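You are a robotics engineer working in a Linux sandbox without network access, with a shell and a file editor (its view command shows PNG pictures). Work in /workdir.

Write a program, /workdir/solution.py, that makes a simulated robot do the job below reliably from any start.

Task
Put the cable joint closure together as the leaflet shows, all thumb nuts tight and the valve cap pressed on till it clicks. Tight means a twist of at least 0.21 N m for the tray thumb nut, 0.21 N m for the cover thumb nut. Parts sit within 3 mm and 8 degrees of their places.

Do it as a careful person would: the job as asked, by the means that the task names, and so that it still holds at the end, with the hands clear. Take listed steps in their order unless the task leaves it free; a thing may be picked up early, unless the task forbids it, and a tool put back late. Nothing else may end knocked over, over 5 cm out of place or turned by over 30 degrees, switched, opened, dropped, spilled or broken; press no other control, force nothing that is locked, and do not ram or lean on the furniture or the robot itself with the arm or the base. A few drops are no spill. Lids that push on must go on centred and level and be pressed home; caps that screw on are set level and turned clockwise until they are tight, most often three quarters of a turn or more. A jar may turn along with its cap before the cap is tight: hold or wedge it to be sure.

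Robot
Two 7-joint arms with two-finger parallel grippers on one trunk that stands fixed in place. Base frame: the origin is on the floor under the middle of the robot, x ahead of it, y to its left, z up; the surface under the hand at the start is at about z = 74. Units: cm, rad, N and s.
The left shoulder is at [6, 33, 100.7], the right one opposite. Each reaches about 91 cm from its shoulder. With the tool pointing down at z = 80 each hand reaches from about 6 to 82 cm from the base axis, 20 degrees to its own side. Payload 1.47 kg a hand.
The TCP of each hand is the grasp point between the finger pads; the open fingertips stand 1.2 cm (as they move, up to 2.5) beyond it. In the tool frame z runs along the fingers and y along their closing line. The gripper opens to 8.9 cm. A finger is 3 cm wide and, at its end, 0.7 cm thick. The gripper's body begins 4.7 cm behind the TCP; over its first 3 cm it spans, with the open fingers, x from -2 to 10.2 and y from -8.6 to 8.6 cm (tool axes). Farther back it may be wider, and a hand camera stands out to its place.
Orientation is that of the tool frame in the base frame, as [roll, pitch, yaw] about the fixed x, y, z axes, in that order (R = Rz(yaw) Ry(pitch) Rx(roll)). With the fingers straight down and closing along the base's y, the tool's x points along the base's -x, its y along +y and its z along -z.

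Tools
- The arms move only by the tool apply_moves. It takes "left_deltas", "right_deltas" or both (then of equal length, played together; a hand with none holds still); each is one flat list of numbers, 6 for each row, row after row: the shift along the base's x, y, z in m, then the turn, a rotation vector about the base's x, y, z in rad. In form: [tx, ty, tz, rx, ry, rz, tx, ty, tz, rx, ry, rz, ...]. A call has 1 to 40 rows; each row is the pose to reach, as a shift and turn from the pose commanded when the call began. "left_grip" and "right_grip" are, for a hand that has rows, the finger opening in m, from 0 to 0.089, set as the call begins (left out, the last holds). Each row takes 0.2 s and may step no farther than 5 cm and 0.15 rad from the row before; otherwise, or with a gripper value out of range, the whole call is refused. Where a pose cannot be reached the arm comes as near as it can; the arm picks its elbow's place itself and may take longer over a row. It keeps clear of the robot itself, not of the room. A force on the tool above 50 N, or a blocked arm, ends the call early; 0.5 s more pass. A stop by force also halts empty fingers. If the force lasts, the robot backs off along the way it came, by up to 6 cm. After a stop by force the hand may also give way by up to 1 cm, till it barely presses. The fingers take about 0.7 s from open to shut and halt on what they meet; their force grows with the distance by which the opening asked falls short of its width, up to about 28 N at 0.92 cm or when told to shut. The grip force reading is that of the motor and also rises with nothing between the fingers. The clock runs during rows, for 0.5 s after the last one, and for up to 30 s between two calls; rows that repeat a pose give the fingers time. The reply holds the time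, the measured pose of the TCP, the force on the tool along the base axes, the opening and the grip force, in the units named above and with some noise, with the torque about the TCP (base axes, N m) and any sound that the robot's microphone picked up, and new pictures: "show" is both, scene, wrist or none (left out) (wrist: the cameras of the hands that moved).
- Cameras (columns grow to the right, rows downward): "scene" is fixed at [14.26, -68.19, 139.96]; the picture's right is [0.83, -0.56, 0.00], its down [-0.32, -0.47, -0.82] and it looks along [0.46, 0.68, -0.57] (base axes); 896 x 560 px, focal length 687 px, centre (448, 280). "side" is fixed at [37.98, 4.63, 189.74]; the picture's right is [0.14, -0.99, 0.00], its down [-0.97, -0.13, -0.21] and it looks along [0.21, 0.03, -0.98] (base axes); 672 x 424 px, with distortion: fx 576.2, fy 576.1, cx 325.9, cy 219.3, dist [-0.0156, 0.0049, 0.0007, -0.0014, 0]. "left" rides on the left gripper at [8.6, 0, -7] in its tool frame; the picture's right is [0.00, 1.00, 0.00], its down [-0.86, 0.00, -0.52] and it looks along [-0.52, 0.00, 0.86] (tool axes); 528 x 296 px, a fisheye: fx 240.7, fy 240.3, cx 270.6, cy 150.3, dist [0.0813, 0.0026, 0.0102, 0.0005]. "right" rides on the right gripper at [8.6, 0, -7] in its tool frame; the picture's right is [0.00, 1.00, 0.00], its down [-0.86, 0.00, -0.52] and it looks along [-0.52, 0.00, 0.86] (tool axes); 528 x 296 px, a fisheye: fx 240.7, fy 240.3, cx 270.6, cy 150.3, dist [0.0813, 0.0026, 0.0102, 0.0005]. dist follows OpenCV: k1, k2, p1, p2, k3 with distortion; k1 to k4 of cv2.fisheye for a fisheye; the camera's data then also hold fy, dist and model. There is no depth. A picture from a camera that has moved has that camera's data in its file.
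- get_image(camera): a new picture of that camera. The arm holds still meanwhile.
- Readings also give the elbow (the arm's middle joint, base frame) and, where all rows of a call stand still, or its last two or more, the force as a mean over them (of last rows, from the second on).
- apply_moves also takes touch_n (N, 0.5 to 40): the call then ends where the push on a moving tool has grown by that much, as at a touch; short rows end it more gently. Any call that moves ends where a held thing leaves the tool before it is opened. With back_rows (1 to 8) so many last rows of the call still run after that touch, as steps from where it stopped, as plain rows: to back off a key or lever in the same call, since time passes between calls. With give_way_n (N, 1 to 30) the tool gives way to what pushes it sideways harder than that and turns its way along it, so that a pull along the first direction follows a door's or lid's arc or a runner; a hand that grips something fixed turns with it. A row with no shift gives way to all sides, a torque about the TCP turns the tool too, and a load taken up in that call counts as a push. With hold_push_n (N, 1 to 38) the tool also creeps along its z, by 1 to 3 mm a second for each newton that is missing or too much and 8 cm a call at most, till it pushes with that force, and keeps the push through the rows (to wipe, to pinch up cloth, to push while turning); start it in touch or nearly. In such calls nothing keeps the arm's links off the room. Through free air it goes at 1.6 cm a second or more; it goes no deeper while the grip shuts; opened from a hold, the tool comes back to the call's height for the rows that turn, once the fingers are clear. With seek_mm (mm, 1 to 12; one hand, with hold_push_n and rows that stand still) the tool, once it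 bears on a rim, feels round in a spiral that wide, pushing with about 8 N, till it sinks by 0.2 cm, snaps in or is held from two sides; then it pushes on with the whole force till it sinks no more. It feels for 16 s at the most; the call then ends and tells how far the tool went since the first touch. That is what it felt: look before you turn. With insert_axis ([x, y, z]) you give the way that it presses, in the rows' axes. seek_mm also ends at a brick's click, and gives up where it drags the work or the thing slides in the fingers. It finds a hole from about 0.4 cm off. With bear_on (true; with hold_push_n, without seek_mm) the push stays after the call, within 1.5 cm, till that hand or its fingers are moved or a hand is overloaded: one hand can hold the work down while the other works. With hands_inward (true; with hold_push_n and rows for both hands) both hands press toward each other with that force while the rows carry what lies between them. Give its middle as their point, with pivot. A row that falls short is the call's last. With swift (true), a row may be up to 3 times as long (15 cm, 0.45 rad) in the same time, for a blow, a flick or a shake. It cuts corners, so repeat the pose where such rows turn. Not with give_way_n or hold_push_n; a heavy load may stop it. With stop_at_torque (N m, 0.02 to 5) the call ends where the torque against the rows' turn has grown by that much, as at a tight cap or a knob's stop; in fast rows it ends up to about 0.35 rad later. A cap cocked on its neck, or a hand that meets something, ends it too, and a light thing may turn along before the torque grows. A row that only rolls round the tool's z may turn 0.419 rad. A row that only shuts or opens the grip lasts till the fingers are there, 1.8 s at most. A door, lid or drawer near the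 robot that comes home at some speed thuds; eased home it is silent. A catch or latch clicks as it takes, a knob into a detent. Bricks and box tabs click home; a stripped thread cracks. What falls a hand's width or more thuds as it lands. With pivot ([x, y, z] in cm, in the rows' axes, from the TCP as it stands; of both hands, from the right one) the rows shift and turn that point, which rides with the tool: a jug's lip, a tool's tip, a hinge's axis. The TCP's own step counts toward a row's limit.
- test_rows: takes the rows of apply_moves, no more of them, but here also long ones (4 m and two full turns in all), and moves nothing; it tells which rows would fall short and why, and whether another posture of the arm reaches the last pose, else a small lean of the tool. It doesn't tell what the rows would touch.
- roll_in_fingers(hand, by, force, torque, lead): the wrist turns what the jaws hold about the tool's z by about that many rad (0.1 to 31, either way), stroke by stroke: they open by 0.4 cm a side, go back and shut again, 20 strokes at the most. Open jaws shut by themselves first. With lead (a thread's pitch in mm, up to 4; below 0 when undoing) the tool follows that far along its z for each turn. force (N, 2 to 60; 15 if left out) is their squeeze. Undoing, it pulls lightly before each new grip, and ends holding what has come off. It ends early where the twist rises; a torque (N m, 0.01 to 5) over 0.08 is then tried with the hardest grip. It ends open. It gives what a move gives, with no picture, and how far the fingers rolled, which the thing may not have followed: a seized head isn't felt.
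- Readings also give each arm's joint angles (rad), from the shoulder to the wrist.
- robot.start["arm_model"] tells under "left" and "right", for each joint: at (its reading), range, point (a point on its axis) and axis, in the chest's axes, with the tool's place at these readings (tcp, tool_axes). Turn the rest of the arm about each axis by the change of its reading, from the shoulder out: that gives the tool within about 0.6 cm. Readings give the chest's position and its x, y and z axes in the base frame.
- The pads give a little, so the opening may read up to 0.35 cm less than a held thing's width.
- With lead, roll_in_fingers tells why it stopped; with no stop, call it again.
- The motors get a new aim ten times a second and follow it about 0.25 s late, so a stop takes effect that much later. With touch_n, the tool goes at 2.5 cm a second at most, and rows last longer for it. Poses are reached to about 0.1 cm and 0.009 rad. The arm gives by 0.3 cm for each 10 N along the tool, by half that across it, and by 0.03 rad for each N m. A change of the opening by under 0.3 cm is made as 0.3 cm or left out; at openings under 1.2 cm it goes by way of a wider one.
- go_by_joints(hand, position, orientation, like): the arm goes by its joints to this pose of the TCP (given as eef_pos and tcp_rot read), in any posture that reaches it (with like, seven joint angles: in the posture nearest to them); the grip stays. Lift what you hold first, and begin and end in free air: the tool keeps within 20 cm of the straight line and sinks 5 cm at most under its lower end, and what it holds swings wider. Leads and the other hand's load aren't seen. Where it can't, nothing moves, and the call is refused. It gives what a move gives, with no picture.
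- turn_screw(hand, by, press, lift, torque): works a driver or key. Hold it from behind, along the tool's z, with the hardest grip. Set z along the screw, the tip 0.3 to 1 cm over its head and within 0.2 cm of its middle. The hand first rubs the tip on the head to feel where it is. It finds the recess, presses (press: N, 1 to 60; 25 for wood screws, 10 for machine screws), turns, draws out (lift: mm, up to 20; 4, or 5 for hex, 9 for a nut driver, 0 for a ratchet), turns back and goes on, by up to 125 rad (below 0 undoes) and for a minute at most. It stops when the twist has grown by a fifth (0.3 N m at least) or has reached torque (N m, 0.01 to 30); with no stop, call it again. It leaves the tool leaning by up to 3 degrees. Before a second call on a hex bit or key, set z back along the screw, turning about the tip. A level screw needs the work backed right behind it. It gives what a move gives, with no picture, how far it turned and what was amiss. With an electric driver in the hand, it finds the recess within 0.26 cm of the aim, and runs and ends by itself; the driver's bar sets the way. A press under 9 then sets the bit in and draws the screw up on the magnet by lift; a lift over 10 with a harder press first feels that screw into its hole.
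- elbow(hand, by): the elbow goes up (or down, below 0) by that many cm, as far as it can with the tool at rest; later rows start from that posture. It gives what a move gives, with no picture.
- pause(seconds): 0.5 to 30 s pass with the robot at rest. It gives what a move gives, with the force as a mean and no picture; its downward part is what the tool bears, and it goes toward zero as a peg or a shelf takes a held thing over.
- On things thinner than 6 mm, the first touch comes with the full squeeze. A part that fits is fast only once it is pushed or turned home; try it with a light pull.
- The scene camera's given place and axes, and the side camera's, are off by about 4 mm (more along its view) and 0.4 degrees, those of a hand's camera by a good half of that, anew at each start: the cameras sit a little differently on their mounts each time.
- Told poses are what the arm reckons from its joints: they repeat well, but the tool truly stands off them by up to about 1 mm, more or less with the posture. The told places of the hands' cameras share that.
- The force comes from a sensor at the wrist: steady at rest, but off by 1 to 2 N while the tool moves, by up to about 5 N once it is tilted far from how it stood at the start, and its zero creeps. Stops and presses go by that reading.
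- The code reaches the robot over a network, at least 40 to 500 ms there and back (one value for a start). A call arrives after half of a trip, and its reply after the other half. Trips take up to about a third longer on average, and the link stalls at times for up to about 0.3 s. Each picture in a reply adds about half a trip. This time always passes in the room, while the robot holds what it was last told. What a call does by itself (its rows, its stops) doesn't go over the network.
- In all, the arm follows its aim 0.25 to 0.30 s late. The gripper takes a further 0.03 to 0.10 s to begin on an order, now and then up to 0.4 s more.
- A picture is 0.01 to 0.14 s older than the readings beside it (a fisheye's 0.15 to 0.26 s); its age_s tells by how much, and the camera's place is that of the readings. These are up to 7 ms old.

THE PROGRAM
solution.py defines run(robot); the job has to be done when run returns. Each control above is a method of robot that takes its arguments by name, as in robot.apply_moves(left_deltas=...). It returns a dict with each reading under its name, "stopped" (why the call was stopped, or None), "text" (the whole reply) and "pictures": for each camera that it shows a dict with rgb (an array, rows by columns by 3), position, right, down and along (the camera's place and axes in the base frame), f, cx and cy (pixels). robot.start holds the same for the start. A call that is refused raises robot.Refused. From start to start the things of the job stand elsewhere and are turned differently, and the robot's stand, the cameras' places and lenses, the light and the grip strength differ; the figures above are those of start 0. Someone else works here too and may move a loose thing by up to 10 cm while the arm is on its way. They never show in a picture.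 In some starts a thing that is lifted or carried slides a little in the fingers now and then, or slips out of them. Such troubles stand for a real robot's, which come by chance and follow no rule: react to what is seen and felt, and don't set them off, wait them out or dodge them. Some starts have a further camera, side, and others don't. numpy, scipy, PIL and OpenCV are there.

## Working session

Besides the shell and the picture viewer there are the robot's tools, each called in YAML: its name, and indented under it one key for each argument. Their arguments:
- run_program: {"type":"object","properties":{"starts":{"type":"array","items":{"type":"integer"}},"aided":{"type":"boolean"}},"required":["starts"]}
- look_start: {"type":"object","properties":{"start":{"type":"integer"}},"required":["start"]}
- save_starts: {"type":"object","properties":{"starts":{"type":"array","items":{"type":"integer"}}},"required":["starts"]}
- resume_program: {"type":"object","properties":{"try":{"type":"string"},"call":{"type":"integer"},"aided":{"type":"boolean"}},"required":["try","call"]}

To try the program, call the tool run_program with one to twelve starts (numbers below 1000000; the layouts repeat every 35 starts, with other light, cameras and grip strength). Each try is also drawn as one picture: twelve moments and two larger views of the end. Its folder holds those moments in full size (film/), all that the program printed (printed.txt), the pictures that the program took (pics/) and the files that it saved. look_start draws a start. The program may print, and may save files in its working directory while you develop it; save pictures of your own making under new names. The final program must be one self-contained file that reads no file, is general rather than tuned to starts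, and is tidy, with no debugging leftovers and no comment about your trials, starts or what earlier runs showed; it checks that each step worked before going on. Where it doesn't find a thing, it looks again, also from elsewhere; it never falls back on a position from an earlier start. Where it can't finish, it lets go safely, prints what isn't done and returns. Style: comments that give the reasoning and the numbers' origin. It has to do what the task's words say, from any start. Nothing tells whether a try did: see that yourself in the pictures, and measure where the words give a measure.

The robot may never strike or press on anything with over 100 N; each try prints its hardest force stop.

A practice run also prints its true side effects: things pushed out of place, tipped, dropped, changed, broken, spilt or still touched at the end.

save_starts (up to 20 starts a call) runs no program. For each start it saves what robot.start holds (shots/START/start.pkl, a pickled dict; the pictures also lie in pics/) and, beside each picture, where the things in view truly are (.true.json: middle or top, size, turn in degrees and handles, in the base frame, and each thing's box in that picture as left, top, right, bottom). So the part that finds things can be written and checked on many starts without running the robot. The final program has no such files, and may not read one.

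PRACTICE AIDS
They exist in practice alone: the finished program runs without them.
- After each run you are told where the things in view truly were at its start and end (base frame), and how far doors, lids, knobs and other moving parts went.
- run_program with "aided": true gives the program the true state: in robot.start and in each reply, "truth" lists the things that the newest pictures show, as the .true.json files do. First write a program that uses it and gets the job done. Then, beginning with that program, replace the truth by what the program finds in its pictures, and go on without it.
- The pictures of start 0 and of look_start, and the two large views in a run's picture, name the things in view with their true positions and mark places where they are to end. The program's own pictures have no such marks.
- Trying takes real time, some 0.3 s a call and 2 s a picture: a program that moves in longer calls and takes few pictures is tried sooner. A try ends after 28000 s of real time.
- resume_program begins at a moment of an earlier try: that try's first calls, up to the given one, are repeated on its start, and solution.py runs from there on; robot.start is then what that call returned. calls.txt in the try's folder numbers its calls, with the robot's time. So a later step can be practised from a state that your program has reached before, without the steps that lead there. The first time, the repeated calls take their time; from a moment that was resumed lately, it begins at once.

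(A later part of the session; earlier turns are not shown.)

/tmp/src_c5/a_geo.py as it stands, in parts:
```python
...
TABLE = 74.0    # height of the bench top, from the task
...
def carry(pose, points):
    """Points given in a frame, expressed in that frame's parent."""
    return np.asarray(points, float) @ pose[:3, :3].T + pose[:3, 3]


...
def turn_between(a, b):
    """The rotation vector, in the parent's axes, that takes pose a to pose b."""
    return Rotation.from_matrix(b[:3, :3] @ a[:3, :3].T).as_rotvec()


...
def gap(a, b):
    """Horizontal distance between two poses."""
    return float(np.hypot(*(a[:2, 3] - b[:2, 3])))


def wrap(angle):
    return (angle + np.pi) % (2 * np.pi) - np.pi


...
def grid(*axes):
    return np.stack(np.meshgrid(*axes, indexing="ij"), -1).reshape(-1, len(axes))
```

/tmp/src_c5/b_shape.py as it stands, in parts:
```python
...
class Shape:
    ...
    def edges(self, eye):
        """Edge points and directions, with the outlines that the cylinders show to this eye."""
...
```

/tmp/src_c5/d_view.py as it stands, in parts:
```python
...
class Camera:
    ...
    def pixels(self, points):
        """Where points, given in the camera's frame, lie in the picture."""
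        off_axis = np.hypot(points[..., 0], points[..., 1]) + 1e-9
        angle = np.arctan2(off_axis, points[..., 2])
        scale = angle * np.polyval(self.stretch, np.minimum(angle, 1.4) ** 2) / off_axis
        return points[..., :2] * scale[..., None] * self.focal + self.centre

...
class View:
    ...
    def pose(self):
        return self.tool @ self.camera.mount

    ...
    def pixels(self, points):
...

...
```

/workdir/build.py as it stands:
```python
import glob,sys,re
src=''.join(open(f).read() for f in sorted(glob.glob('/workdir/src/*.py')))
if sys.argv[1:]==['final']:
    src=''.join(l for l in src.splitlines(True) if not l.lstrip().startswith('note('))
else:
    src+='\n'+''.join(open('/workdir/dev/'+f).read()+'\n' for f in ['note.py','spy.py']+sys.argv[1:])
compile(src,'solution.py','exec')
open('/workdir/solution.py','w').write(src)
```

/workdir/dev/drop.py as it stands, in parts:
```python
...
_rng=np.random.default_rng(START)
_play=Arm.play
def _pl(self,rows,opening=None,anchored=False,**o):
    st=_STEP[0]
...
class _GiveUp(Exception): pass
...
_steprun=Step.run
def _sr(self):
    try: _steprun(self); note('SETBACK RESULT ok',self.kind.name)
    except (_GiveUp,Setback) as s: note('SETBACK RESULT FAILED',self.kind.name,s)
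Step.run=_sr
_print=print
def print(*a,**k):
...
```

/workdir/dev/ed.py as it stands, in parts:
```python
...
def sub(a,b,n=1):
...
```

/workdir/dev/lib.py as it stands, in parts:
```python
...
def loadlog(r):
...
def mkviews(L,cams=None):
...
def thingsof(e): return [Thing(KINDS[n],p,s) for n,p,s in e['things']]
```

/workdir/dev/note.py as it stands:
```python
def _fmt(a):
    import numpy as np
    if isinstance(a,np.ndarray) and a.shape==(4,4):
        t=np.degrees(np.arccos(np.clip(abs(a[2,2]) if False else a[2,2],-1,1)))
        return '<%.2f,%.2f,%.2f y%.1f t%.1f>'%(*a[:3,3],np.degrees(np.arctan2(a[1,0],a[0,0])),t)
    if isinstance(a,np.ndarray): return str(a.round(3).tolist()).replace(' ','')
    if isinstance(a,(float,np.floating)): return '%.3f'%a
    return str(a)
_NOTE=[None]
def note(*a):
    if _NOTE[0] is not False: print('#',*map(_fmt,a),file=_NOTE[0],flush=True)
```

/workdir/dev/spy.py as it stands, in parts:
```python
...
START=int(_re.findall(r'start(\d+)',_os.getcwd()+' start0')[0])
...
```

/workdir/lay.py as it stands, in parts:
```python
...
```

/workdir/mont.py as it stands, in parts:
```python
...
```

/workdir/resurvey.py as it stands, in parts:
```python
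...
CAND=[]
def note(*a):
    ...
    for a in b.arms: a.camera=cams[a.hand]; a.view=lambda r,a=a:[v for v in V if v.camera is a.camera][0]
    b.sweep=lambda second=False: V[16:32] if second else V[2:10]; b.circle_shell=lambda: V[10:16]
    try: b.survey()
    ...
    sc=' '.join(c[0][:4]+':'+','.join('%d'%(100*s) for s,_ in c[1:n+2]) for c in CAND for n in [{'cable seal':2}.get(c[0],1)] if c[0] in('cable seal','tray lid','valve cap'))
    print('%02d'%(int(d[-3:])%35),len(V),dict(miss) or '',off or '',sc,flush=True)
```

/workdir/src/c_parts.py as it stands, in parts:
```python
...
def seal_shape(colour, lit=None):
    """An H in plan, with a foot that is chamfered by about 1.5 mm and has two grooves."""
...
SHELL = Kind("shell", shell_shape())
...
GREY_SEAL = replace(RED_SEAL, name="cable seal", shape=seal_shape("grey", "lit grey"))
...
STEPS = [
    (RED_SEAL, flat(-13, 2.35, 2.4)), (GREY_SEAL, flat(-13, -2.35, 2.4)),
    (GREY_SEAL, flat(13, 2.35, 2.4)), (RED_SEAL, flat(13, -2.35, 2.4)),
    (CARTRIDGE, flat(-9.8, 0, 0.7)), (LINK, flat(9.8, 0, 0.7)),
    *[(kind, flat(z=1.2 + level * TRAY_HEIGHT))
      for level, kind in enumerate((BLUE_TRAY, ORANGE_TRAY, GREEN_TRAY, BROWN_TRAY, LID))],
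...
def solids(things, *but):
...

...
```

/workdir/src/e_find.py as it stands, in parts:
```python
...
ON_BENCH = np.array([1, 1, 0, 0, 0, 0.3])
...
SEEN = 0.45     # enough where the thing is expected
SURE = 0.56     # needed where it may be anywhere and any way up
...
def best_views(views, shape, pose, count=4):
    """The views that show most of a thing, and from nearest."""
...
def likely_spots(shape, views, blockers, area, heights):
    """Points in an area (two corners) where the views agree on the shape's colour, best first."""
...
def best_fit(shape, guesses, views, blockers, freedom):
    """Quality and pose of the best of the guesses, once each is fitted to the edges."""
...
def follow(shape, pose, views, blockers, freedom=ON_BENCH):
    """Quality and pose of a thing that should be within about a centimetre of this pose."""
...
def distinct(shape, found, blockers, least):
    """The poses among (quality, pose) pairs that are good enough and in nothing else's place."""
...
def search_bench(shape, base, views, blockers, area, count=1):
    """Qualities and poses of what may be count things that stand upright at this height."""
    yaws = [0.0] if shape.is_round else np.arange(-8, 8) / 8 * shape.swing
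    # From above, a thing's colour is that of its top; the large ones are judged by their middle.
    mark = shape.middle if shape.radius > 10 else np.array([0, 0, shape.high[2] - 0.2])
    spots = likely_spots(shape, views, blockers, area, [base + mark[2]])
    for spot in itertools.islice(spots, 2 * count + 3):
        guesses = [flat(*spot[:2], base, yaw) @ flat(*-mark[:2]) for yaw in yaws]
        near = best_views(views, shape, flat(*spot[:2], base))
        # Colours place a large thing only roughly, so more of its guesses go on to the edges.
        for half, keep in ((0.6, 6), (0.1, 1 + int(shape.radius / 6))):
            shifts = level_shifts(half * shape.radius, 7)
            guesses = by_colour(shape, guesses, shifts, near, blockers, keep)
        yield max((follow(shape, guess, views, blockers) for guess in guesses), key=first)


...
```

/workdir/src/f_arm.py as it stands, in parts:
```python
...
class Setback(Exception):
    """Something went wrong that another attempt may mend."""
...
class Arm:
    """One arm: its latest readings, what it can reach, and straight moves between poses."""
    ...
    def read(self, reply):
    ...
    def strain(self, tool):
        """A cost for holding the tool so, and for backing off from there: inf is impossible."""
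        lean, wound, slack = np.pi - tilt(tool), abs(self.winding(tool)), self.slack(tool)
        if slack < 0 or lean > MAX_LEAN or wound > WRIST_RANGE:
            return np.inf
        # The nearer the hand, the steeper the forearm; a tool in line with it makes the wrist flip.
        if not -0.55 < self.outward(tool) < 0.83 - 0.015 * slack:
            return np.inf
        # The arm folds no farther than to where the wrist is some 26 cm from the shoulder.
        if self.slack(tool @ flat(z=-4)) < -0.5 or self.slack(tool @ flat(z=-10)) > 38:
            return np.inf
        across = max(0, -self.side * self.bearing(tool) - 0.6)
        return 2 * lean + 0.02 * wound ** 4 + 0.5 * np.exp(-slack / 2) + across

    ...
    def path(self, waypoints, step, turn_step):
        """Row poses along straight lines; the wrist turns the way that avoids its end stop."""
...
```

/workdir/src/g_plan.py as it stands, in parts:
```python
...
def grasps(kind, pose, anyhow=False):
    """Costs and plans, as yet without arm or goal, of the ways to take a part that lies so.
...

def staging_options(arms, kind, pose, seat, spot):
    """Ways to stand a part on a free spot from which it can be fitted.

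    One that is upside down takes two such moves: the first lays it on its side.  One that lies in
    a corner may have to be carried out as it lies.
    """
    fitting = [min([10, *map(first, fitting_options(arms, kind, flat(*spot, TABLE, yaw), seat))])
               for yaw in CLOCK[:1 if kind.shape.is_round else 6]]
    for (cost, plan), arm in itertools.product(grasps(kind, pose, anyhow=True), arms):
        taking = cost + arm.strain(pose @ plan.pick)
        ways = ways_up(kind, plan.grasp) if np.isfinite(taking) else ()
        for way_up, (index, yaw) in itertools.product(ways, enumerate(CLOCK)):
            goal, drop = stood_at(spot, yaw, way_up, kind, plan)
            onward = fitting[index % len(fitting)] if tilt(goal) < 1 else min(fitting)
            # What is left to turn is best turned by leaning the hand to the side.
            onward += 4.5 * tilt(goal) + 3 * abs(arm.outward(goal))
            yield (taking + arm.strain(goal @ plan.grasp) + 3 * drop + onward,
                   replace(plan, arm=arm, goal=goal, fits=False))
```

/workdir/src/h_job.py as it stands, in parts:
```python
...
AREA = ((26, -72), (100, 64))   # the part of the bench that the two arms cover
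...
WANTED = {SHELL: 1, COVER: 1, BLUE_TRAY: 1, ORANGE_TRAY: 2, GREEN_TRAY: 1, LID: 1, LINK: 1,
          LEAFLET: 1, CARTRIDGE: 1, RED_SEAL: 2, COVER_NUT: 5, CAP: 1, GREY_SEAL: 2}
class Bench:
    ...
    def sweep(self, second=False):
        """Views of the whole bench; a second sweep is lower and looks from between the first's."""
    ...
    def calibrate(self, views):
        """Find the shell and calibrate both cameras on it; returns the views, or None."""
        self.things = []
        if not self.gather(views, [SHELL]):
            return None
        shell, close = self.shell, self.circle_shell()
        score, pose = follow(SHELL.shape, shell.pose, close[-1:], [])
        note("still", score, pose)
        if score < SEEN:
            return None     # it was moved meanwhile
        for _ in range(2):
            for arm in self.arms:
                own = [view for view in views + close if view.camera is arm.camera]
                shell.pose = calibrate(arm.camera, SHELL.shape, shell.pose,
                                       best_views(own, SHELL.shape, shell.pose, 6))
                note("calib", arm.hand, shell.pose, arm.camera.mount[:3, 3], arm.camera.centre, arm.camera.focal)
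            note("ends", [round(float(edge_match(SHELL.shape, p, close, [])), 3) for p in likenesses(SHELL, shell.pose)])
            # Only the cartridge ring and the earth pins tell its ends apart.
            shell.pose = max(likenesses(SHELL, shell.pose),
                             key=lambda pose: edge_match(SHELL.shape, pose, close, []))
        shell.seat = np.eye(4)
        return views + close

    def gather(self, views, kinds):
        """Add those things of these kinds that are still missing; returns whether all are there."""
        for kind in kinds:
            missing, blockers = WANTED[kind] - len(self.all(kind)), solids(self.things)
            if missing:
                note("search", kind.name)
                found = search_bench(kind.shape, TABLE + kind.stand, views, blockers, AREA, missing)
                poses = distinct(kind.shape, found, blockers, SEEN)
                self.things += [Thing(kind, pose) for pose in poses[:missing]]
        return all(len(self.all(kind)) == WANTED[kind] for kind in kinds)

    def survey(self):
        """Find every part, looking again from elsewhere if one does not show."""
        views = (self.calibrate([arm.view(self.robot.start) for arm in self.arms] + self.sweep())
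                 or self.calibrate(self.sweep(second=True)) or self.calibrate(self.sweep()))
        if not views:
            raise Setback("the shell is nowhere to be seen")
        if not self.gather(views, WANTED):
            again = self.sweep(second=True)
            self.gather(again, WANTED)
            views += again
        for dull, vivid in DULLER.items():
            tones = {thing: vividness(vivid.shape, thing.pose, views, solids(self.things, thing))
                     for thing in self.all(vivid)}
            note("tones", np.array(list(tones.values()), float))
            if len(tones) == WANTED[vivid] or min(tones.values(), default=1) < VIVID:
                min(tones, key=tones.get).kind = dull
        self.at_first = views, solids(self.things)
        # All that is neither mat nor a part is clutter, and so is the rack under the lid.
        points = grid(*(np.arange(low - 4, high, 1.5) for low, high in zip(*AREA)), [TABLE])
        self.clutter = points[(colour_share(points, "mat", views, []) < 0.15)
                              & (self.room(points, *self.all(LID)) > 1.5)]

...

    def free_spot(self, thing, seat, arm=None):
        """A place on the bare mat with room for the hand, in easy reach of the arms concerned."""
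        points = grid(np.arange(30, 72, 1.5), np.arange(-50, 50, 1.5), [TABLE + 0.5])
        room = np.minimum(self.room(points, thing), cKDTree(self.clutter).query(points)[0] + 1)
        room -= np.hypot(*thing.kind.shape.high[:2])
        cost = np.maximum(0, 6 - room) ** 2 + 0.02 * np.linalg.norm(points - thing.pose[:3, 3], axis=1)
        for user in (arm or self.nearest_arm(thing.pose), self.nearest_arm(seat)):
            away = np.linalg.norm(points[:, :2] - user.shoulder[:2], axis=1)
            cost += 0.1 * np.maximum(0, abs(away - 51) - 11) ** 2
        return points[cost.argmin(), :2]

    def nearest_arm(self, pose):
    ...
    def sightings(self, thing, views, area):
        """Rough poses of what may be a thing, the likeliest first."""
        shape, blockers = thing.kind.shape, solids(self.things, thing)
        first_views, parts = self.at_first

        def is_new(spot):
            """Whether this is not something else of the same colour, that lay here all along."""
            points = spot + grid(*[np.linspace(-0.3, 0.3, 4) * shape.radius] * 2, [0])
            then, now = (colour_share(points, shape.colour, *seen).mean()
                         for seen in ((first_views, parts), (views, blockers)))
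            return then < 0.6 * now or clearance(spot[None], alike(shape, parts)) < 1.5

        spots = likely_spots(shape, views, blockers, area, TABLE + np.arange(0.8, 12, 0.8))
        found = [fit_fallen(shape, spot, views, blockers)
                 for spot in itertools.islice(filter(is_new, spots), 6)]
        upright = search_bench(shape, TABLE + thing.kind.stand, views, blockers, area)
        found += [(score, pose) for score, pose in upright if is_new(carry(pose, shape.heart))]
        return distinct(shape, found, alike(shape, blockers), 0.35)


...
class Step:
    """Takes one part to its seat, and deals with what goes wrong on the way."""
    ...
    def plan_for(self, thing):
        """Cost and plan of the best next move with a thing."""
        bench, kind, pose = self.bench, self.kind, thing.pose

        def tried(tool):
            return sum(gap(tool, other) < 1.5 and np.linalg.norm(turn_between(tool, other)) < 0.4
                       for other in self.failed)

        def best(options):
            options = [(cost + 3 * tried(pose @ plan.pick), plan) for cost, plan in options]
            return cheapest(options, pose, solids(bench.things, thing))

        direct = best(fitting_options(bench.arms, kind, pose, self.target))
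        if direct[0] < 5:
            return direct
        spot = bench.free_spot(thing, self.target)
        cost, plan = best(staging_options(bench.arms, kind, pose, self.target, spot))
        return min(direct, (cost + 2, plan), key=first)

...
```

```bash
cd /workdir && cat dev/spy.py | head -60 && python3 - <<'EOF'
s=open('/workdir/dev/drop.py').read()
s=s.replace("_play=Arm.play\n","STEPS[:]=[STEPS[:6],STEPS[6:12],STEPS[12:]][START%3]\n_play=Arm.play\n",1)
s=s.replace("""def _sr(self):
    try: _steprun(self); note('SETBACK RESULT ok',self.kind.name)
    except (_GiveUp,Setback) as s: note('SETBACK RESULT FAILED',self.kind.name,s)
""","""_att=Step.attempt
def _at(self):
    self.n=getattr(self,'n',0)+1
    if self.n>9 and not self.holding: raise _GiveUp('too many')
    return _att(self)
Step.attempt=_at
def _sr(self):
    try: _steprun(self); note('SETBACK RESULT ok',self.kind.name)
    except (_GiveUp,Setback) as s:
        note('SETBACK RESULT FAILED',self.kind.name,s)
        if self.kind.shape.radius>5: raise Setback('test over')
""")
open('/workdir/dev/drop.py','w').write(s)
EOF
```

```text
import pickle as _pk, os as _os, time as _tm, re as _re
class Spy:
    def __init__(s,r):
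        s._r=r; s.start=r.start; s.Refused=r.Refused; s.npic=0; s.state={}; s.n=0; s.f=open('trace.txt','w'); s.t0=_tm.time(); _NOTE[0]=s.f
        s._keep(r.start)
    def _keep(s,o):
        s.state={**s.state,**{k:v for k,v in o.items() if k!='pictures'}}
        for c,p in o.get('pictures',{}).items():
            b=_BENCH[0]; extra={}
            if b: extra=dict(cams={a.hand:dict(vars(a.camera)) for a in b.arms},things=[(t.kind.name,t.pose,t.seat) for t in b.things],clutter=b.clutter.astype('f2'))
            st=_STEP[0]
            if st and st.plan: extra.update(kind=st.kind.name,grasp=st.plan.grasp,goal=st.plan.goal,holding=st.arm.holding)
            e=dict(cam=c,pic=p,state=s.state,call=s.n,**extra); print('    pic',s.npic,c,file=s.f); s.npic+=1
            with open('log.pks','ab') as f: _pk.dump(e,f)
    def __getattr__(s,name):
        def call(**k):
            hs=[h for h in('left','right') if h+'_deltas' in k or k.get('hand')==h]
            kk={a:(f'{len(b)//6}x'+str([round(v*m,2) for v,m in zip(b[-6:],(100,100,100,1,1,1))]).replace(' ','') if a.endswith('deltas') else (round(b,4) if isinstance(b,float) else np.round(b,2).tolist() if isinstance(b,list) else b)) for a,b in k.items() if a not in('show','insert_axis')}
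            try: o=getattr(s._r,name)(**k)
            except s.Refused as e:
                print('REFUSED',name,kk,e,file=s.f,flush=True); raise
            s.n+=1
            line=f'{s.n} t={o.get("time_s")} '+(name+' ' if name!='apply_moves' else '')+' '.join(f'{a}={b}' for a,b in kk.items()).replace('_deltas','')
            for h in hs:
                if h+'_eef_pos' in o: line+=f" -> p={o[h+'_eef_pos']} F={o[h+'_contact_force']} Tz={o[h+'_wrist_torque'][2]} w={o[h+'_width']} g={o[h+'_finger_force']} q={[round(v,1) for v in o[h+'_joint angles']]}".replace(', ',',')
            ex=[l for l in o['text'].split('\n') if not l.startswith(('left_','right_','chest','time_s','taken')) and 'joints allow' not in l]
            print(line,*(['!!',_re.sub('; the commanded pose.*?(got|one)','',' / '.join(ex)).replace('the force on the tool changed by as much as was asked','touch')] if ex else []),file=s.f)
            s._keep(o); s.f.flush(); return o
        return call
_BENCH=[None]
_binit=Bench.__init__
def _bi(self,robot): _binit(self,robot); _BENCH[0]=self
Bench.__init__=_bi
_STEP=[None]
_sinit=Step.__init__
def _si(self,*a): _sinit(self,*a); _STEP[0]=self
Step.__init__=_si
_run=run
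START=int(_re.findall(r'start(\d+)',_os.getcwd()+' start0')[0])
def run(robot):
    import sys; sys.tracebacklimit=0
    robot=Spy(robot)
    try: _run(robot)
    except Exception:
        import traceback; sys.tracebacklimit=50; traceback.print_exc(file=robot.f); robot.f.flush(); sys.tracebacklimit=0; raise
    note('END',robot.state['time_s'],_tm.time()-robot.t0)
```

```bash
cat /tmp/bash_jobs.1000/8e83a7c8da38/stdout | cut -c1-150
```

```text
00 16   tray:88,32 valv:89 cabl:72,68,36
01 16  [('cable seal', 0.28)] tray:90,39 valv:85 cabl:78,46,42
02 16   tray:86,40 valv:88 cabl:74,73,43
03 16   tray:92,37 valv:90 cabl:76,73,47
04 16   tray:86,45 valv:86 cabl:73,68,42
05 16   tray:80,40 valv:87 cabl:68,66,55
06 16   tray:87,42 valv:87 cabl:67,66
07 16   tray:86,46 valv:85 cabl:69,65,38
08 16   tray:92,39 valv:87 cabl:74,70,0
09 16   tray:89,36 valv:85 cabl:71,67,41
10 16   tray:89,40 valv:89 cabl:78,73,42
11 16   tray:83,35 valv:87 cabl:71,65,0
12 16   tray:90,47 valv:87 cabl:71,65,43
13 16   tray:92,36 valv:89 cabl:77,73,51
14 16   tray:86,41 valv:90 cabl:68,61
15 16   tray:84,37 valv:86 cabl:75,67,39
16 16   tray:91,55 valv:90 cabl:71,67,52
17 16   tray:90,37 valv:85 cabl:71,66,44
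18 16   tray:88,34 valv:88 cabl:66,63,33
19 16   tray:83,40 valv:88 cabl:75,73,39
20 16   tray:88,38 valv:82 cabl:76,65,51
21 16   tray:87,39 valv:87 cabl:71,69,28
22 16   tray:89,46 valv:87 cabl:75,68,44
23 32   tray:90,37 valv:90 cabl:75,71,34
24 16   tray:82,36 valv:71 cabl:69,59
25 16   tray:87,38 valv:88 cabl:72,72,40
26 16 {'cable seal': 1}  tray:91,36 valv:86 cabl:62,39,28 cabl:
27 16 {'cable seal': 1}  tray:91,39 valv:86 cabl:70,42,31 cabl:
28 16   tray:75,35 valv:79 cabl:64,60,40
29 16   tray:91,40 valv:89 cabl:76,71,43
30 32  [('cable seal', 29.58)] tray:86,45 valv:81 cabl:71,45,40
31 16   tray:83,35 valv:88 cabl:74,72,44
32 16  [('tray thumb nut', 99)] tray:88,48 valv:84 cabl:61,56,47
33 16   tray:82,38 valv:81 cabl:74,71,44
34 16   tray:91,39 valv:86 cabl:67,66,38
```

```bash
cd /workdir && python3 build.py && (OMP_NUM_THREADS=1 M=0 python3 mock.py 009_start111 slip:blanking_seal:90,0 slip:cartridge:90,0 slip:earth_link:0,90 steps:0,4,5 > /tmp/m0 2>&1 & OMP_NUM_THREADS=1 M=1 python3 mock.py 009_start111 slip:blue_tray:180,0 slip:valve_cap:180,0 steps:6,12,17 > /tmp/m1 2>&1; wait); tail -15 /tmp/m0 | cut -c1-200; tail -15 /tmp/m1 | cut -c1-200
```

```text
Still running in the background as job /tmp/bash_jobs.1000/dbd56a27971f (pid 6390).
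```

```bash
cd /workdir && cat /tmp/m0 /tmp/m1 | cut -c1-160 | head -30; for m in 0 1; do grep -E '^# (PLAN|SETBACK|found|close)' /tmp/mock$m/trace.txt | cut -c1-200 | head -16; echo; done
```

```text
EVENT ['slip', 'blanking_seal', '90,0']
blanking seal: it slipped out of the fingers
EVENT ['slip', 'cartridge', '90,0']
cartridge: it slipped out of the fingers
EVENT ['slip', 'earth_link', '0,90']
earth link: it slipped out of the fingers
off: [] unused [['steps', '0,4,5']]
# PLAN blanking seal 0.000 left True 0.700 <57.15,25.13,74.00 y56.0 t0.0> <57.15,25.13,78.00 y-34.0 t180.0> <58.36,19.04,80.40 y-0.0 t180.0> 2.000 <58.36,19.04,76.40 y90.0 t0.0>
# SETBACK blanking seal it slipped out of the fingers
# close 0.819 <59.74,26.08,75.57 y-162.2 t90.0>
# found again blanking seal <59.74,26.08,75.57 y-162.2 t90.0>
# PLAN blanking seal 0.000 left False 0.700 <59.74,26.08,75.57 y-162.2 t90.0> <58.89,28.72,77.20 y107.8 t150.0> <45.68,39.92,76.77 y-60.0 t120.0> 2.000 <46.50,38.50,74.00 y30.0 t0.0>
# close 0.878 <46.50,38.49,74.00 y30.1 t0.0>
# found again blanking seal <46.50,38.49,74.00 y30.1 t0.0>
# PLAN blanking seal 0.000 left True 0.700 <46.50,38.49,74.00 y30.1 t0.0> <46.50,38.49,78.00 y-59.9 t180.0> <58.36,19.04,80.40 y-0.0 t180.0> 2.000 <58.36,19.04,76.40 y90.0 t0.0>
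# PLAN cartridge 0.000 right True 0.700 <76.45,-30.78,74.00 y0.0 t0.0> <76.45,-30.78,79.40 y15.0 t180.0> <56.00,15.84,80.09 y75.0 t179.9> 2.000 <56.01,15.84,74.69 y60.0 t0.1>
# SETBACK cartridge it slipped out of the fingers
# close 0.911 <62.36,-13.04,75.00 y-126.4 t90.0>
# found again cartridge <62.36,-13.04,75.00 y-126.4 t90.0>
# PLAN cartridge 0.000 right False 0.700 <62.36,-13.04,75.00 y-126.4 t90.0> <65.23,-10.19,77.31 y53.6 t165.0> <38.83,11.67,77.40 y-45.0 t180.0> 2.000 <36.00,14.50,75.00 y45.0 t90.0>
# close 0.925 <36.00,14.48,75.00 y135.2 t90.0>
# found again cartridge <36.00,14.48,75.00 y135.2 t90.0>
# PLAN cartridge 0.000 left False 0.700 <36.00,14.48,75.00 y135.2 t90.0> <38.84,11.67,76.62 y-44.8 t180.0> <46.50,42.50,76.62 y90.0 t180.0> 2.000 <46.50,38.50,75.00 y89.8 t90.0>

# PLAN blue tray 0.000 right True 0.700 <42.39,-20.70,74.00 y0.4 t0.0> <42.39,-20.70,76.38 y0.4 t180.0> <56.01,6.04,77.58 y90.0 t180.0> 5.400 <56.01,6.04,75.20 y90.0 t0.0>
# SETBACK blue tray it slipped out of the fingers
# close 0.888 <48.94,-19.12,75.00 y-101.7 t180.0>
# found again blue tray <48.94,-19.12,75.00 y-101.7 t180.0>
# PLAN blue tray 0.000 right False 0.700 <48.94,-19.12,75.00 y-101.7 t180.0> <48.78,-19.88,76.73 y78.3 t135.0> <42.00,-24.27,81.77 y90.0 t135.0> 5.400 <42.00,-26.00,81.00 y-84.3 t90.0>
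# close 0.894 <42.00,-26.00,81.00 y-114.5 t90.0>
# found again blue tray <42.00,-26.00,81.00 y-114.5 t90.0>
# PLAN blue tray 0.000 right False 0.700 <42.00,-26.00,81.00 y-114.5 t90.0> <42.00,-27.71,82.65 y89.9 t120.0> <42.82,-24.57,76.71 y60.0 t150.0> 5.400 <42.00,-26.00,75.01 y-120.0 t0.0>
# close 0.893 <42.00,-26.00,74.00 y60.0 t0.0>
# found again blue tray <42.00,-26.00,74.00 y60.0 t0.0>
# PLAN blue tray 0.000 right True 0.700 <42.00,-26.00,74.00 y60.0 t0.0> <42.00,-26.00,76.38 y60.0 t180.0> <56.01,6.04,77.58 y90.0 t180.0> 5.400 <56.01,6.04,75.20 y90.0 t0.0>
# PLAN cover 0.000 left True 0.700 <70.69,41.77,74.00 y4.0 t0.0> <70.69,41.77,77.26 y4.0 t180.0> <56.01,6.04,83.07 y-90.0 t180.0> 5.000 <56.01,6.04,79.80 y-90.0 t0.0>
# PLAN valve cap 0.000 right True 0.700 <82.54,-33.41,74.00 y0.0 t0.0> <82.30,-33.41,77.15 y0.0 t165.0> <55.79,5.93,86.10 y30.0 t165.0> 1.600 <56.00,6.05,82.95 y30.0 t0.0>
# SETBACK valve cap it slipped out of the fingers
# close 0.945 <79.36,-23.64,74.00 y-116.6 t0.0>
# found again valve cap <79.36,-23.64,74.00 y-116.6 t0.0>
```

```bash
cd /workdir && cat /tmp/m1 | cut -c1-160 | head; cat > /tmp/e5.py <<'EOF'
exec(open('/workdir/dev/ed.py').read())
sub("def staging_options(arms, kind, pose, seat, spot):\n    \"\"\"Ways to stand","def staging_options(arm, arms, kind, pose, seat, spot):\n    \"\"\"Ways for one arm to stand")
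sub("    for (cost, plan), arm in itertools.product(grasps(kind, pose, anyhow=True), arms):\n","    for cost, plan in grasps(kind, pose, anyhow=True):\n")
sub('''        spot = bench.free_spot(thing, self.target)
        cost, plan = best(staging_options(bench.arms, kind, pose, self.target, spot))
''','''        cost, plan = best(option for arm in bench.arms for option in staging_options(
            arm, bench.arms, kind, pose, self.target, bench.free_spot(thing, self.target, arm)))
''')
sub("def free_spot(self, thing, seat, arm=None):","def free_spot(self, thing, seat, arm):")
sub("for user in (arm or self.nearest_arm(thing.pose), self.nearest_arm(seat)):","for user in (arm, self.nearest_arm(seat)):")
sub("return 2 * lean + 0.02 * wound","return 1.8 * lean + 0.4 * lean ** 2 + 0.02 * wound")
EOF
python3 /tmp/e5.py; cat > /tmp/t2.py <<'EOF'
exec(open('/workdir/dev/lib.py').read())
_NOTE[0]=False
ims=[]
for d in sorted(glob.glob('/workdir/runs/01[234]_start*')):
    if int(d[-3:])%35 not in (1,26,27,30,32): continue
    Sv=pickle.load(open(d+'/survey.pkl','rb')); S=thingsof(Sv); cams={}; V=mkviews(loadlog(os.path.basename(d)),cams)[:16]
    for h in cams: vars(cams[h]).update({k:Sv['cams'][h][k] for k in('mount','focal','centre')})
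    for t in S:
        if t.kind is GREY_SEAL:
            sh=t.kind.shape; bl=solids(S,t); vs=best_views(V,sh,t.pose); o=[]
            for v in vs:
                p=np.rint(v.pixels(carry(t.pose,grid([-.4,0,.4],[-.6,0,.6],[3.38])))).astype(int).clip(0,(527,295)); o.append(np.median(v.hsv[p[:,1],p[:,0]],0)[1:].round(2).tolist())
            print(int(d[-3:])%35,t.pose[:2,3].round(),'%.2f'%follow(sh,t.pose,V,bl)[0],np.round(o,2).tolist())
EOF
python3 /tmp/t2.py 2>&1 | tail -12 | cut -c1-200
```

```text
Traceback (most recent call last):
  File "/tmp/t2.py", line 7, in <module>
    for h in cams: vars(cams[h]).update({k:Sv['cams'][h][k] for k in('mount','focal','centre')})
                                           ~~^^^^^^^^
KeyError: 'cams'
```

```bash
cd /workdir && sed -n '30,60p' dev/lib.py | cut -c1-220; python3 -c "
import pickle,glob
S=pickle.load(open(glob.glob('/workdir/runs/012*/survey.pkl')[0],'rb')); print({k:type(v) for k,v in S.items()})"; ps aux --sort=-%cpu | head -3 | cut -c1-200; tail -5 /tmp/mock1/trace.txt | cut -c1-200
```

```text
        sh,P=items[0]; c=view.pixels(carry(P,sh.middle))*scale; im=cv2.getRectSubPix(im,(crop,crop),(float(c[0]),float(c[1])))
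    return im
KINDS={k.name:k for k in list(globals().values()) if isinstance(k,Kind)}
def viewof(e):
    h=e['cam']; T=toolpose(e['state'],h); c=Camera(e['pic'],T)
    if 'cams' in e: vars(c).update(e['cams'][h])
    return View(e['pic']['rgb'],c,T,e['state'][h+'_width'])
def thingsof(e): return [Thing(KINDS[n],p,s) for n,p,s in e['things']]
{'things': <class 'list'>, 'clutter': <class 'numpy.ndarray'>}
USER       PID %CPU %MEM    VSZ   RSS TTY      STAT START   TIME COMMAND
299 t=703.0 swift=True left=12x[-0.0,-0.0,-0.0,-0.0,-0.0,2.1] -> p=[56.03,5.8,87.27] F=[0,0,0] Tz=0 w=8.9 g=0.1 q=[0,0.5,np.float64(0.0),0,0,0,2.1]
    pic 202 left
# close 0.725 <55.95,6.04,81.22 y-165.1 t1.5>
#    cand blue 0.725 <55.95,6.04,81.22 y-165.1 t1.5> 3.000
# found again valve cap <55.95,6.04,81.22 y-165.1 t1.5>
```

```bash
cd /workdir && kill 6395; cat > dev/surv.py <<'EOF'
# cached calibrated cameras for the survey runs
import lay
class R:
    start=lay.start(0)
    class Refused(Exception): pass
SURV={int(d[-3:])%35:d for d in sorted(glob.glob('/workdir/runs/01[234]_start*'))}
def surveyed(n):
    d=SURV[n]; cams={}; V=mkviews(loadlog(os.path.basename(d)),cams)[:16]; S=thingsof(pickle.load(open(d+'/survey.pkl','rb')))
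    if not os.path.exists(d+'/cams.pkl'):
        P=S[0].pose
        for h,c in cams.items():
            for _ in range(2): calibrate(c,SHELL.shape,P,best_views([v for v in V if v.camera is c],SHELL.shape,P,6))
        pickle.dump({h:{k:vars(c)[k] for k in('mount','focal','centre')} for h,c in cams.items()},open(d+'/cams.pkl','wb'))
    for h,c in pickle.load(open(d+'/cams.pkl','rb')).items(): vars(cams[h]).update(c)
    return V,S
EOF
cat > /tmp/t2.py <<'EOF'
exec(open('/workdir/dev/lib.py').read()); exec(open('/workdir/dev/surv.py').read())
_NOTE[0]=False
ims=[]
for n in (1,26,27,30,32):
    V,S=surveyed(n)
    for t in S:
        if t.kind is GREY_SEAL:
            sh=t.kind.shape; bl=solids(S,t); vs=best_views(V,sh,t.pose); o=[]
            for v in vs:
                p=np.rint(v.pixels(carry(t.pose,grid([-.4,0,.4],[-.6,0,.6],[3.38])))).astype(int).clip(0,(527,295)); o.append(np.median(v.hsv[p[:,1],p[:,0]],0)[1:].round(2).tolist())
            print(n,t.pose[:2,3].round(),'%.2f'%follow(sh,t.pose,V,bl)[0],np.round(o,2).tolist())
EOF
python3 /tmp/t2.py 2>&1 | tail -12 | cut -c1-200; diff /tmp/src_016/c_parts.py src/c_parts.py | grep -i grey; grep grey /tmp/src_016/b_shape.py
```

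```text
1 [45.  4.] 0.78 [[0.05, 0.59], [0.06, 0.57], [0.06, 0.69], [0.06, 0.73]]
1 [ 70. -15.] 0.67 [[0.06, 0.77], [0.06, 0.79], [0.06, 0.79], [0.06, 0.76]]
26 [ 45. -13.] 0.63 [[0.09, 0.67], [0.1, 0.66], [0.08, 0.72], [0.09, 0.76]]
26 [79.  5.] 0.59 [[0.07, 0.84], [0.07, 0.84], [0.07, 0.85], [0.08, 0.85]]
27 [46.  9.] 0.71 [[0.08, 0.66], [0.06, 0.73], [0.07, 0.74], [0.07, 0.83]]
27 [ 75. -19.] 0.62 [[0.07, 0.75], [0.07, 0.79], [0.06, 0.77], [0.17, 0.19]]
30 [44.  3.] 0.71 [[0.07, 0.53], [0.07, 0.58], [0.07, 0.68], [0.07, 0.63]]
30 [74. -1.] 0.51 [[0.07, 0.82], [0.07, 0.83], [0.07, 0.79], [0.08, 0.82]]
32 [70.  2.] 0.62 [[0.07, 0.9], [0.06, 0.86], [0.08, 0.81], [0.07, 0.81]]
32 [74. 10.] 0.59 [[0.07, 0.89], [0.06, 0.8], [0.07, 0.83], [0.08, 0.7]]
< GREY_SEAL = replace(RED_SEAL, name="cable seal", shape=seal_shape("grey"))
> GREY_SEAL = replace(RED_SEAL, name="cable seal", shape=seal_shape("grey", "lit grey"))
    "grey": [(HUES, (0, 0.22), (0.2, 1.05))],
```

```bash
cd /workdir && cat > /tmp/t2.py <<'EOF'
exec(open('/workdir/dev/lib.py').read()); exec(open('/workdir/dev/surv.py').read())
_NOTE[0]=False
ims=[]
for n in (1,5,14,24,26,27,30,32)[int(sys.argv[1])::2]:
    V,S=surveyed(n); G=[t for t in S if t.kind is GREY_SEAL]; bl=solids(S,*G)
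    for nm,sh in(('old',seal_shape('grey')),('lit',GREY_SEAL.shape)):
        sp=list(itertools.islice(likely_spots(sh,V,bl,AREA,[TABLE+3.18]),30)); F=list(search_bench(sh,TABLE,V,bl,AREA,2)); o=[]
        for t in G:
            d=[np.hypot(*(s[:2]-t.pose[:2,3])) for s in sp]; i=int(np.argmin(d))
            o.append('rank %d d%.1f true %.2f found %s'%(i,d[i],follow(sh,t.pose,V,bl)[0],'%.2f dy%.0f g%.1f'%(F[i][0],np.degrees(wrap(2*turn_between(t.pose,F[i][1])[2])/2),gap(t.pose,F[i][1])) if i<len(F) else '-'))
        print(n,nm,' | '.join(o),flush=True)
EOF
(OMP_NUM_THREADS=1 python3 /tmp/t2.py 0 > /tmp/p0 2>&1 & OMP_NUM_THREADS=1 python3 /tmp/t2.py 1 > /tmp/p1 2>&1; wait); cat /tmp/p0 /tmp/p1 | cut -c1-200 | head -20
```

```text
1 old rank 0 d0.0 true 0.78 found 0.78 dy-0 g0.0 | rank 1 d0.2 true 0.66 found 0.66 dy0 g0.0
1 lit rank 0 d0.0 true 0.78 found 0.78 dy-0 g0.0 | rank 1 d0.2 true 0.67 found 0.47 dy-49 g0.3
14 old rank 1 d0.4 true 0.68 found 0.68 dy-0 g0.0 | rank 0 d0.2 true 0.61 found 0.61 dy-0 g0.0
14 lit rank 1 d0.1 true 0.68 found 0.68 dy-0 g0.0 | rank 0 d0.2 true 0.62 found 0.62 dy-0 g0.0
26 old rank 0 d0.2 true 0.62 found 0.62 dy0 g0.0 | rank 1 d0.3 true 0.57 found 0.57 dy0 g0.0
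26 lit rank 0 d0.4 true 0.63 found 0.63 dy0 g0.0 | rank 1 d0.2 true 0.59 found 0.40 dy-20 g1.6
30 old rank 0 d0.2 true 0.70 found 0.70 dy-0 g0.0 | rank 1 d0.5 true 0.50 found 0.50 dy4 g0.2
30 lit rank 0 d0.3 true 0.71 found 0.71 dy-0 g0.0 | rank 1 d0.0 true 0.51 found 0.41 dy-34 g2.0
5 old rank 1 d0.3 true 0.68 found 0.68 dy0 g0.0 | rank 0 d0.2 true 0.65 found 0.65 dy0 g0.0
5 lit rank 1 d0.3 true 0.69 found 0.69 dy0 g0.0 | rank 0 d0.2 true 0.66 found 0.66 dy-0 g0.0
24 old rank 1 d0.2 true 0.69 found 0.69 dy0 g0.0 | rank 0 d0.3 true 0.59 found 0.59 dy-0 g0.0
24 lit rank 1 d0.2 true 0.69 found 0.69 dy0 g0.0 | rank 0 d0.3 true 0.60 found 0.60 dy0 g0.0
27 old rank 0 d0.3 true 0.70 found 0.70 dy-0 g0.0 | rank 2 d0.3 true 0.60 found 0.60 dy0 g0.0
27 lit rank 0 d0.3 true 0.71 found 0.71 dy-0 g0.0 | rank 1 d0.4 true 0.62 found 0.43 dy50 g0.9
32 old rank 0 d0.3 true 0.60 found 0.60 dy0 g0.0 | rank 1 d0.4 true 0.58 found 0.58 dy-0 g0.0
32 lit rank 0 d0.3 true 0.62 found 0.62 dy-0 g0.0 | rank 1 d0.4 true 0.59 found 0.57 dy-4 g0.2
```

```bash
cd /workdir && cat > /tmp/e6.py <<'EOF'
exec(open('/workdir/dev/ed.py').read())
sub('''        # Colours place a large thing only roughly, so more of its guesses go on to the edges.
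''','''        # A small thing's edges tell its yaw better than its colour does.
        fits = [best_fit(shape, guesses[::2], near, blockers, ON_BENCH)] if shape.radius < 5 else []
        # Colours place a large thing only roughly, so more of its guesses go on to the edges.
''')
sub("yield max((follow(shape, guess, views, blockers) for guess in guesses), key=first)","yield max(fits + [follow(shape, guess, views, blockers) for guess in guesses], key=first)")
sub("if not self.gather(views, [SHELL]):","if not self.gather(views, [SHELL], SEEN):")
sub("def gather(self, views, kinds):","def gather(self, views, kinds, least):")
sub("poses = distinct(kind.shape, found, blockers, SEEN)","poses = distinct(kind.shape, found, blockers, least)")
sub('''        if not self.gather(views, WANTED):
            again = self.sweep(second=True)
            self.gather(again, WANTED)
            views += again
''','''        if not self.gather(views, WANTED, SURE):
            again = self.sweep(second=True)
            views += again
            if not self.gather(again, WANTED, SURE):
                self.gather(views, WANTED, SEEN)
''')
sub('''        found += [(score, pose) for score, pose in upright if is_new(carry(pose, shape.heart))]
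''','''        # As a last resort it may have stood there all along, and have been overlooked.
        found += [fit for fit in upright if area is AREA or is_new(carry(fit[1], shape.heart))]
''')
EOF
python3 /tmp/e6.py; python3 - <<'EOF'
s=open('/workdir/resurvey.py').read()
s=s.replace("""    print('%02d'%(int(d[-3:])%35),len(V),dict(miss) or '',off or '',sc,flush=True)""","""    print('%02d'%(int(d[-3:])%35),dict(miss) or '',off or '',sc.split()[2],[c[0] for c in CAND[13:]] or '',flush=True)""").replace("V[16:32] if second","(V[16:32] or V[2:10]) if second")
open('/workdir/resurvey.py','w').write(s)
EOF
python3 build.py drop.py; (OMP_NUM_THREADS=1 nice python3 resurvey.py 0 > /tmp/p0 2>&1; OMP_NUM_THREADS=1 nice python3 resurvey.py 1 > /tmp/p1 2>&1) > /dev/null 2>&1 &
sleep 2; df -h /workdir | tail -1; du -sh runs
```

```text
/dev/vda        252G  6.2G   75G   8% /
4.3G	runs
```

run_program:
  starts: [219,220,224,225]
  aided: true

```text
start 219: the program ran to its end; ended at 1390 s after 354 calls; force stops 0; side effects: none; picture: runs/017_start219/film.png
truly, at the start (base frame, cm): closure shell middle [56.4, 8.8, 77.7], turned -90.0 degrees; cable seal middle [80.3, 32.0, 75.7], turned -141.0 degrees; blanking seal middle [73.6, 13.8, 75.7], turned 174.0 degrees; blanking seal middle [69.7, -11.5, 75.7], turned -107.0 degrees; cable seal middle [70.9, -4.1, 75.7], turned 29.0 degrees; desiccant cartridge middle [71.3, -17.7, 76.3], turned 88.0 degrees; earth link middle [35.5, -13.6, 76.0], turned 162.0 degrees; splice tray middle [45.3, -25.7, 74.5], turned -5.0 degrees; splice tray middle [69.6, -23.9, 74.5], turned 3.0 degrees; splice tray middle [46.3, -39.7, 74.5], turned -126.0 degrees; splice tray middle [57.4, -12.6, 74.5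], turned 178.0 degrees; tray lid middle [66.5, -38.2, 75.2], turned 4.0 degrees; closure cover middle [57.3, 44.6, 76.1], turned 4.0 degrees; tray thumb nut middle [68.3, 1.8, 74.8], turned 30.0 degrees; cover thumb nut middle [30.4, 13.1, 74.8], turned -152.0 degrees; cover thumb nut middle [39.8, 16.0, 74.8], turned 175.0 degrees
truly, at the end (base frame, cm): closure shell middle [56.5, 8.8, 77.7], turned -90.0 degrees; cable seal middle [58.8, -4.3, 78.1], turned 90.0 degrees; blanking seal middle [58.7, 21.7, 78.1], turned 90.0 degrees; blanking seal middle [54.2, -4.3, 78.1], turned -90.0 degrees; cable seal middle [54.1, 21.7, 78.1], turned 90.0 degrees; desiccant cartridge middle [56.5, 18.5, 77.1], turned -95.0 degrees; earth link middle [56.6, -1.0, 76.8], turned 90.0 degrees; splice tray middle [45.3, -25.7, 74.5], turned -5.0 degrees; splice tray middle [69.6, -23.9, 74.5], turned 3.0 degrees; splice tray middle [46.3, -39.7, 74.5], turned -126.0 degrees; splice tray middle [57.4, -12.6, 74.5], turned 178.0 degrees; tray lid middle [66.5, -38.2, 75.2], turned 4.0 degrees; closure cover middle [57.3, 44.6, 76.1], turned 4.0 degrees; tray thumb nut middle [68.3, 1.8, 74.8], turned 30.0 degrees; cover thumb nut middle [30.4, 13.1, 74.8], turned -152.0 degrees; cover thumb nut middle [39.8, 16.0, 74.8], turned 175.0 degrees

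start 220: the program ran to its end; ended at 222 s after 78 calls; force stops 0; side effects: none; picture: runs/017_start220/film.png
truly, at the start (base frame, cm): closure shell middle [55.6, -9.1, 77.7], turned -91.0 degrees; cable seal middle [34.9, 8.3, 75.7], turned -119.0 degrees; blanking seal middle [70.5, -14.8, 75.7], turned 148.0 degrees; blanking seal middle [65.3, -26.7, 75.7], turned -115.0 degrees; cable seal middle [68.2, -3.8, 75.7], turned -171.0 degrees; desiccant cartridge middle [73.1, -54.4, 76.3], turned 12.0 degrees; earth link middle [40.3, -18.3, 76.0], turned 113.0 degrees; splice tray middle [53.8, -39.7, 74.5], turned -12.0 degrees; splice tray middle [71.5, -39.6, 74.5], turned -4.0 degrees; splice tray middle [50.1, -57.1, 74.5], turned -122.0 degrees; splice tray middle [54.3, -29.8, 74.5], turned 7.0 degrees; tray lid middle [71.7, -47.6, 75.2], turned 2.0 degrees; closure cover middle [69.7, 28.5, 76.1], turned 8.0 degrees; tray thumb nut middle [70.3, 9.1, 74.8], turned 121.0 degrees; cover thumb nut middle [41.5, -4.4, 74.8], turned -9.0 degrees; cover thumb nut middle [44.0, 18.6, 74.8], turned -122.0 degrees
truly, at the end (base frame, cm): closure shell middle [55.6, -9.1, 77.7], turned -91.0 degrees; cable seal middle [34.9, 8.3, 75.7], turned -119.0 degrees; blanking seal middle [70.5, -14.8, 75.7], turned 148.0 degrees; blanking seal middle [65.3, -26.7, 75.7], turned -115.0 degrees; cable seal middle [68.2, -3.8, 75.7], turned -171.0 degrees; desiccant cartridge middle [73.1, -54.4, 76.3], turned 12.0 degrees; earth link middle [40.3, -18.3, 76.0], turned 113.0 degrees; splice tray middle [30.0, -3.2, 76.7], turned 111.0 degrees; splice tray middle [71.5, -39.6, 74.5], turned -4.0 degrees; splice tray middle [50.1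, -57.1, 74.5], turned -122.0 degrees; splice tray middle [54.3, -29.8, 74.5], turned 7.0 degrees; tray lid middle [71.7, -47.6, 75.2], turned 2.0 degrees; closure cover middle [69.7, 28.5, 76.1], turned 8.0 degrees; tray thumb nut middle [70.3, 9.1, 74.8], turned 121.0 degrees; cover thumb nut middle [41.5, -4.4, 74.8], turned -9.0 degrees; cover thumb nut middle [44.0, 18.6, 74.8], turned -122.0 degrees

start 224: the program ran to its end; ended at 193 s after 57 calls; force stops 0; side effects: none; picture: runs/017_start224/film.png
truly, at the start (base frame, cm): closure shell middle [61.0, 1.0, 77.7], turned -90.0 degrees; cable seal middle [76.5, 15.7, 75.7], turned 175.0 degrees; blanking seal middle [74.6, 3.2, 75.7], turned -35.0 degrees; blanking seal middle [87.0, -28.3, 75.7], turned -160.0 degrees; cable seal middle [60.6, 17.7, 75.7], turned 20.0 degrees; desiccant cartridge middle [92.2, -32.9, 76.3], turned 134.0 degrees; earth link middle [44.3, -3.8, 76.0], turned 1.0 degrees; splice tray middle [57.4, -30.2, 74.5], turned -6.0 degrees; splice tray middle [75.2, -28.1, 74.5], turned 17.0 degrees; splice tray middle [56.3, -42.9, 74.5], turned -97.0 degrees; splice tray middle [59.1, -21.3, 74.5], turned -4.0 degrees; tray lid middle [79.3, -38.4, 75.2], turned 5.0 degrees; closure cover middle [60.1, 36.0, 76.1], turned -6.0 degrees; tray thumb nut middle [49.2, 10.5, 74.8], turned 15.0 degrees; cover thumb nut middle [48.0, 17.5, 74.8], turned 15.0 degrees; cover thumb nut middle [46.9, 3.6, 74.8], turned 163.0 degrees
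truly, at the end (base frame, cm): closure shell middle [61.0, 1.0, 77.7], turned -90.0 degrees; cable seal middle [76.5, 15.7, 75.7], turned 175.0 degrees; blanking seal middle [74.6, 3.2, 75.7], turned -35.0 degrees; blanking seal middle [87.0, -28.3, 75.7], turned -160.0 degrees; cable seal middle [60.6, 17.7, 75.7], turned 20.0 degrees; desiccant cartridge middle [92.2, -32.9, 76.3], turned 134.0 degrees; earth link middle [44.3, -3.8, 76.0], turned 1.0 degrees; splice tray middle [57.4, -30.2, 74.5], turned -6.0 degrees; splice tray middle [75.2, -28.1, 74.5], turned 17.0 degrees; splice tray middle [56.3, -42.9, 74.5], turned -97.0 degrees; splice tray middle [59.1, -21.3, 74.5], turned -4.0 degrees; tray lid middle [79.3, -38.4, 75.2], turned 5.0 degrees; closure cover middle [61.0, -1.1, 83.6], turned -91.0 degrees; tray thumb nut middle [49.2, 10.5, 74.8], turned 15.0 degrees; cover thumb nut middle [48.0, 17.5, 74.8], turned 15.0 degrees; cover thumb nut middle [46.9, 3.6, 74.8], turned 163.0 degrees

start 225: the program ran to its end; ended at 1923 s after 416 calls; force stops 0; side effects: none; picture: runs/017_start225/film.png
truly, at the start (base frame, cm): closure shell middle [57.3, 9.1, 77.7], turned -87.0 degrees; cable seal middle [69.7, 21.3, 75.7], turned -127.0 degrees; blanking seal middle [74.1, -7.7, 75.7], turned -82.0 degrees; blanking seal middle [44.3, -1.0, 75.7], turned -108.0 degrees; cable seal middle [71.3, 15.1, 75.7], turned -70.0 degrees; desiccant cartridge middle [61.6, -33.1, 76.3], turned -115.0 degrees; earth link middle [71.8, 4.8, 76.0], turned -52.0 degrees; splice tray middle [49.2, -21.4, 74.5], turned 12.0 degrees; splice tray middle [82.2, -15.4, 74.5], turned 178.0 degrees; splice tray middle [49.2, -34.8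, 74.5], turned 138.0 degrees; splice tray middle [54.0, -11.3, 74.5], turned -5.0 degrees; tray lid middle [66.0, -25.9, 75.2], turned -11.0 degrees; closure cover middle [55.0, 44.7, 76.1], turned 0.0 degrees; tray thumb nut middle [66.0, 30.9, 74.8], turned -30.0 degrees; cover thumb nut middle [51.9, 29.2, 74.8], turned -60.0 degrees; cover thumb nut middle [80.8, 37.6, 74.8], turned -140.0 degrees
truly, at the end (base frame, cm): closure shell middle [57.4, 9.2, 77.7], turned -87.0 degrees; cable seal middle [54.4, 22.0, 78.1], turned 93.0 degrees; blanking seal middle [57.4, -6.0, 75.0], turned -166.0 degrees; blanking seal middle [59.1, 22.2, 78.1], turned -87.0 degrees; cable seal middle [60.4, -3.7, 78.1], turned 93.0 degrees; desiccant cartridge middle [57.0, 18.9, 77.1], turned -56.0 degrees; earth link middle [58.0, -0.6, 76.8], turned -87.0 degrees; splice tray middle [49.2, -21.4, 74.5], turned 12.0 degrees; splice tray middle [82.2, -15.4, 74.5], turned 178.0 degrees; splice tray middle [49.2, -34.8, 74.5], turned 138.0 degrees; splice tray middle [54.0, -11.4, 74.5], turned -5.0 degrees; tray lid middle [66.0, -25.9, 75.2], turned -11.0 degrees; closure cover middle [55.0, 44.7, 76.1], turned 0.0 degrees; tray thumb nut middle [66.0, 30.9, 74.8], turned -30.0 degrees; cover thumb nut middle [51.9, 29.2, 74.8], turned -60.0 degrees; cover thumb nut middle [80.8, 37.6, 74.8], turned -140.0 degrees
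```

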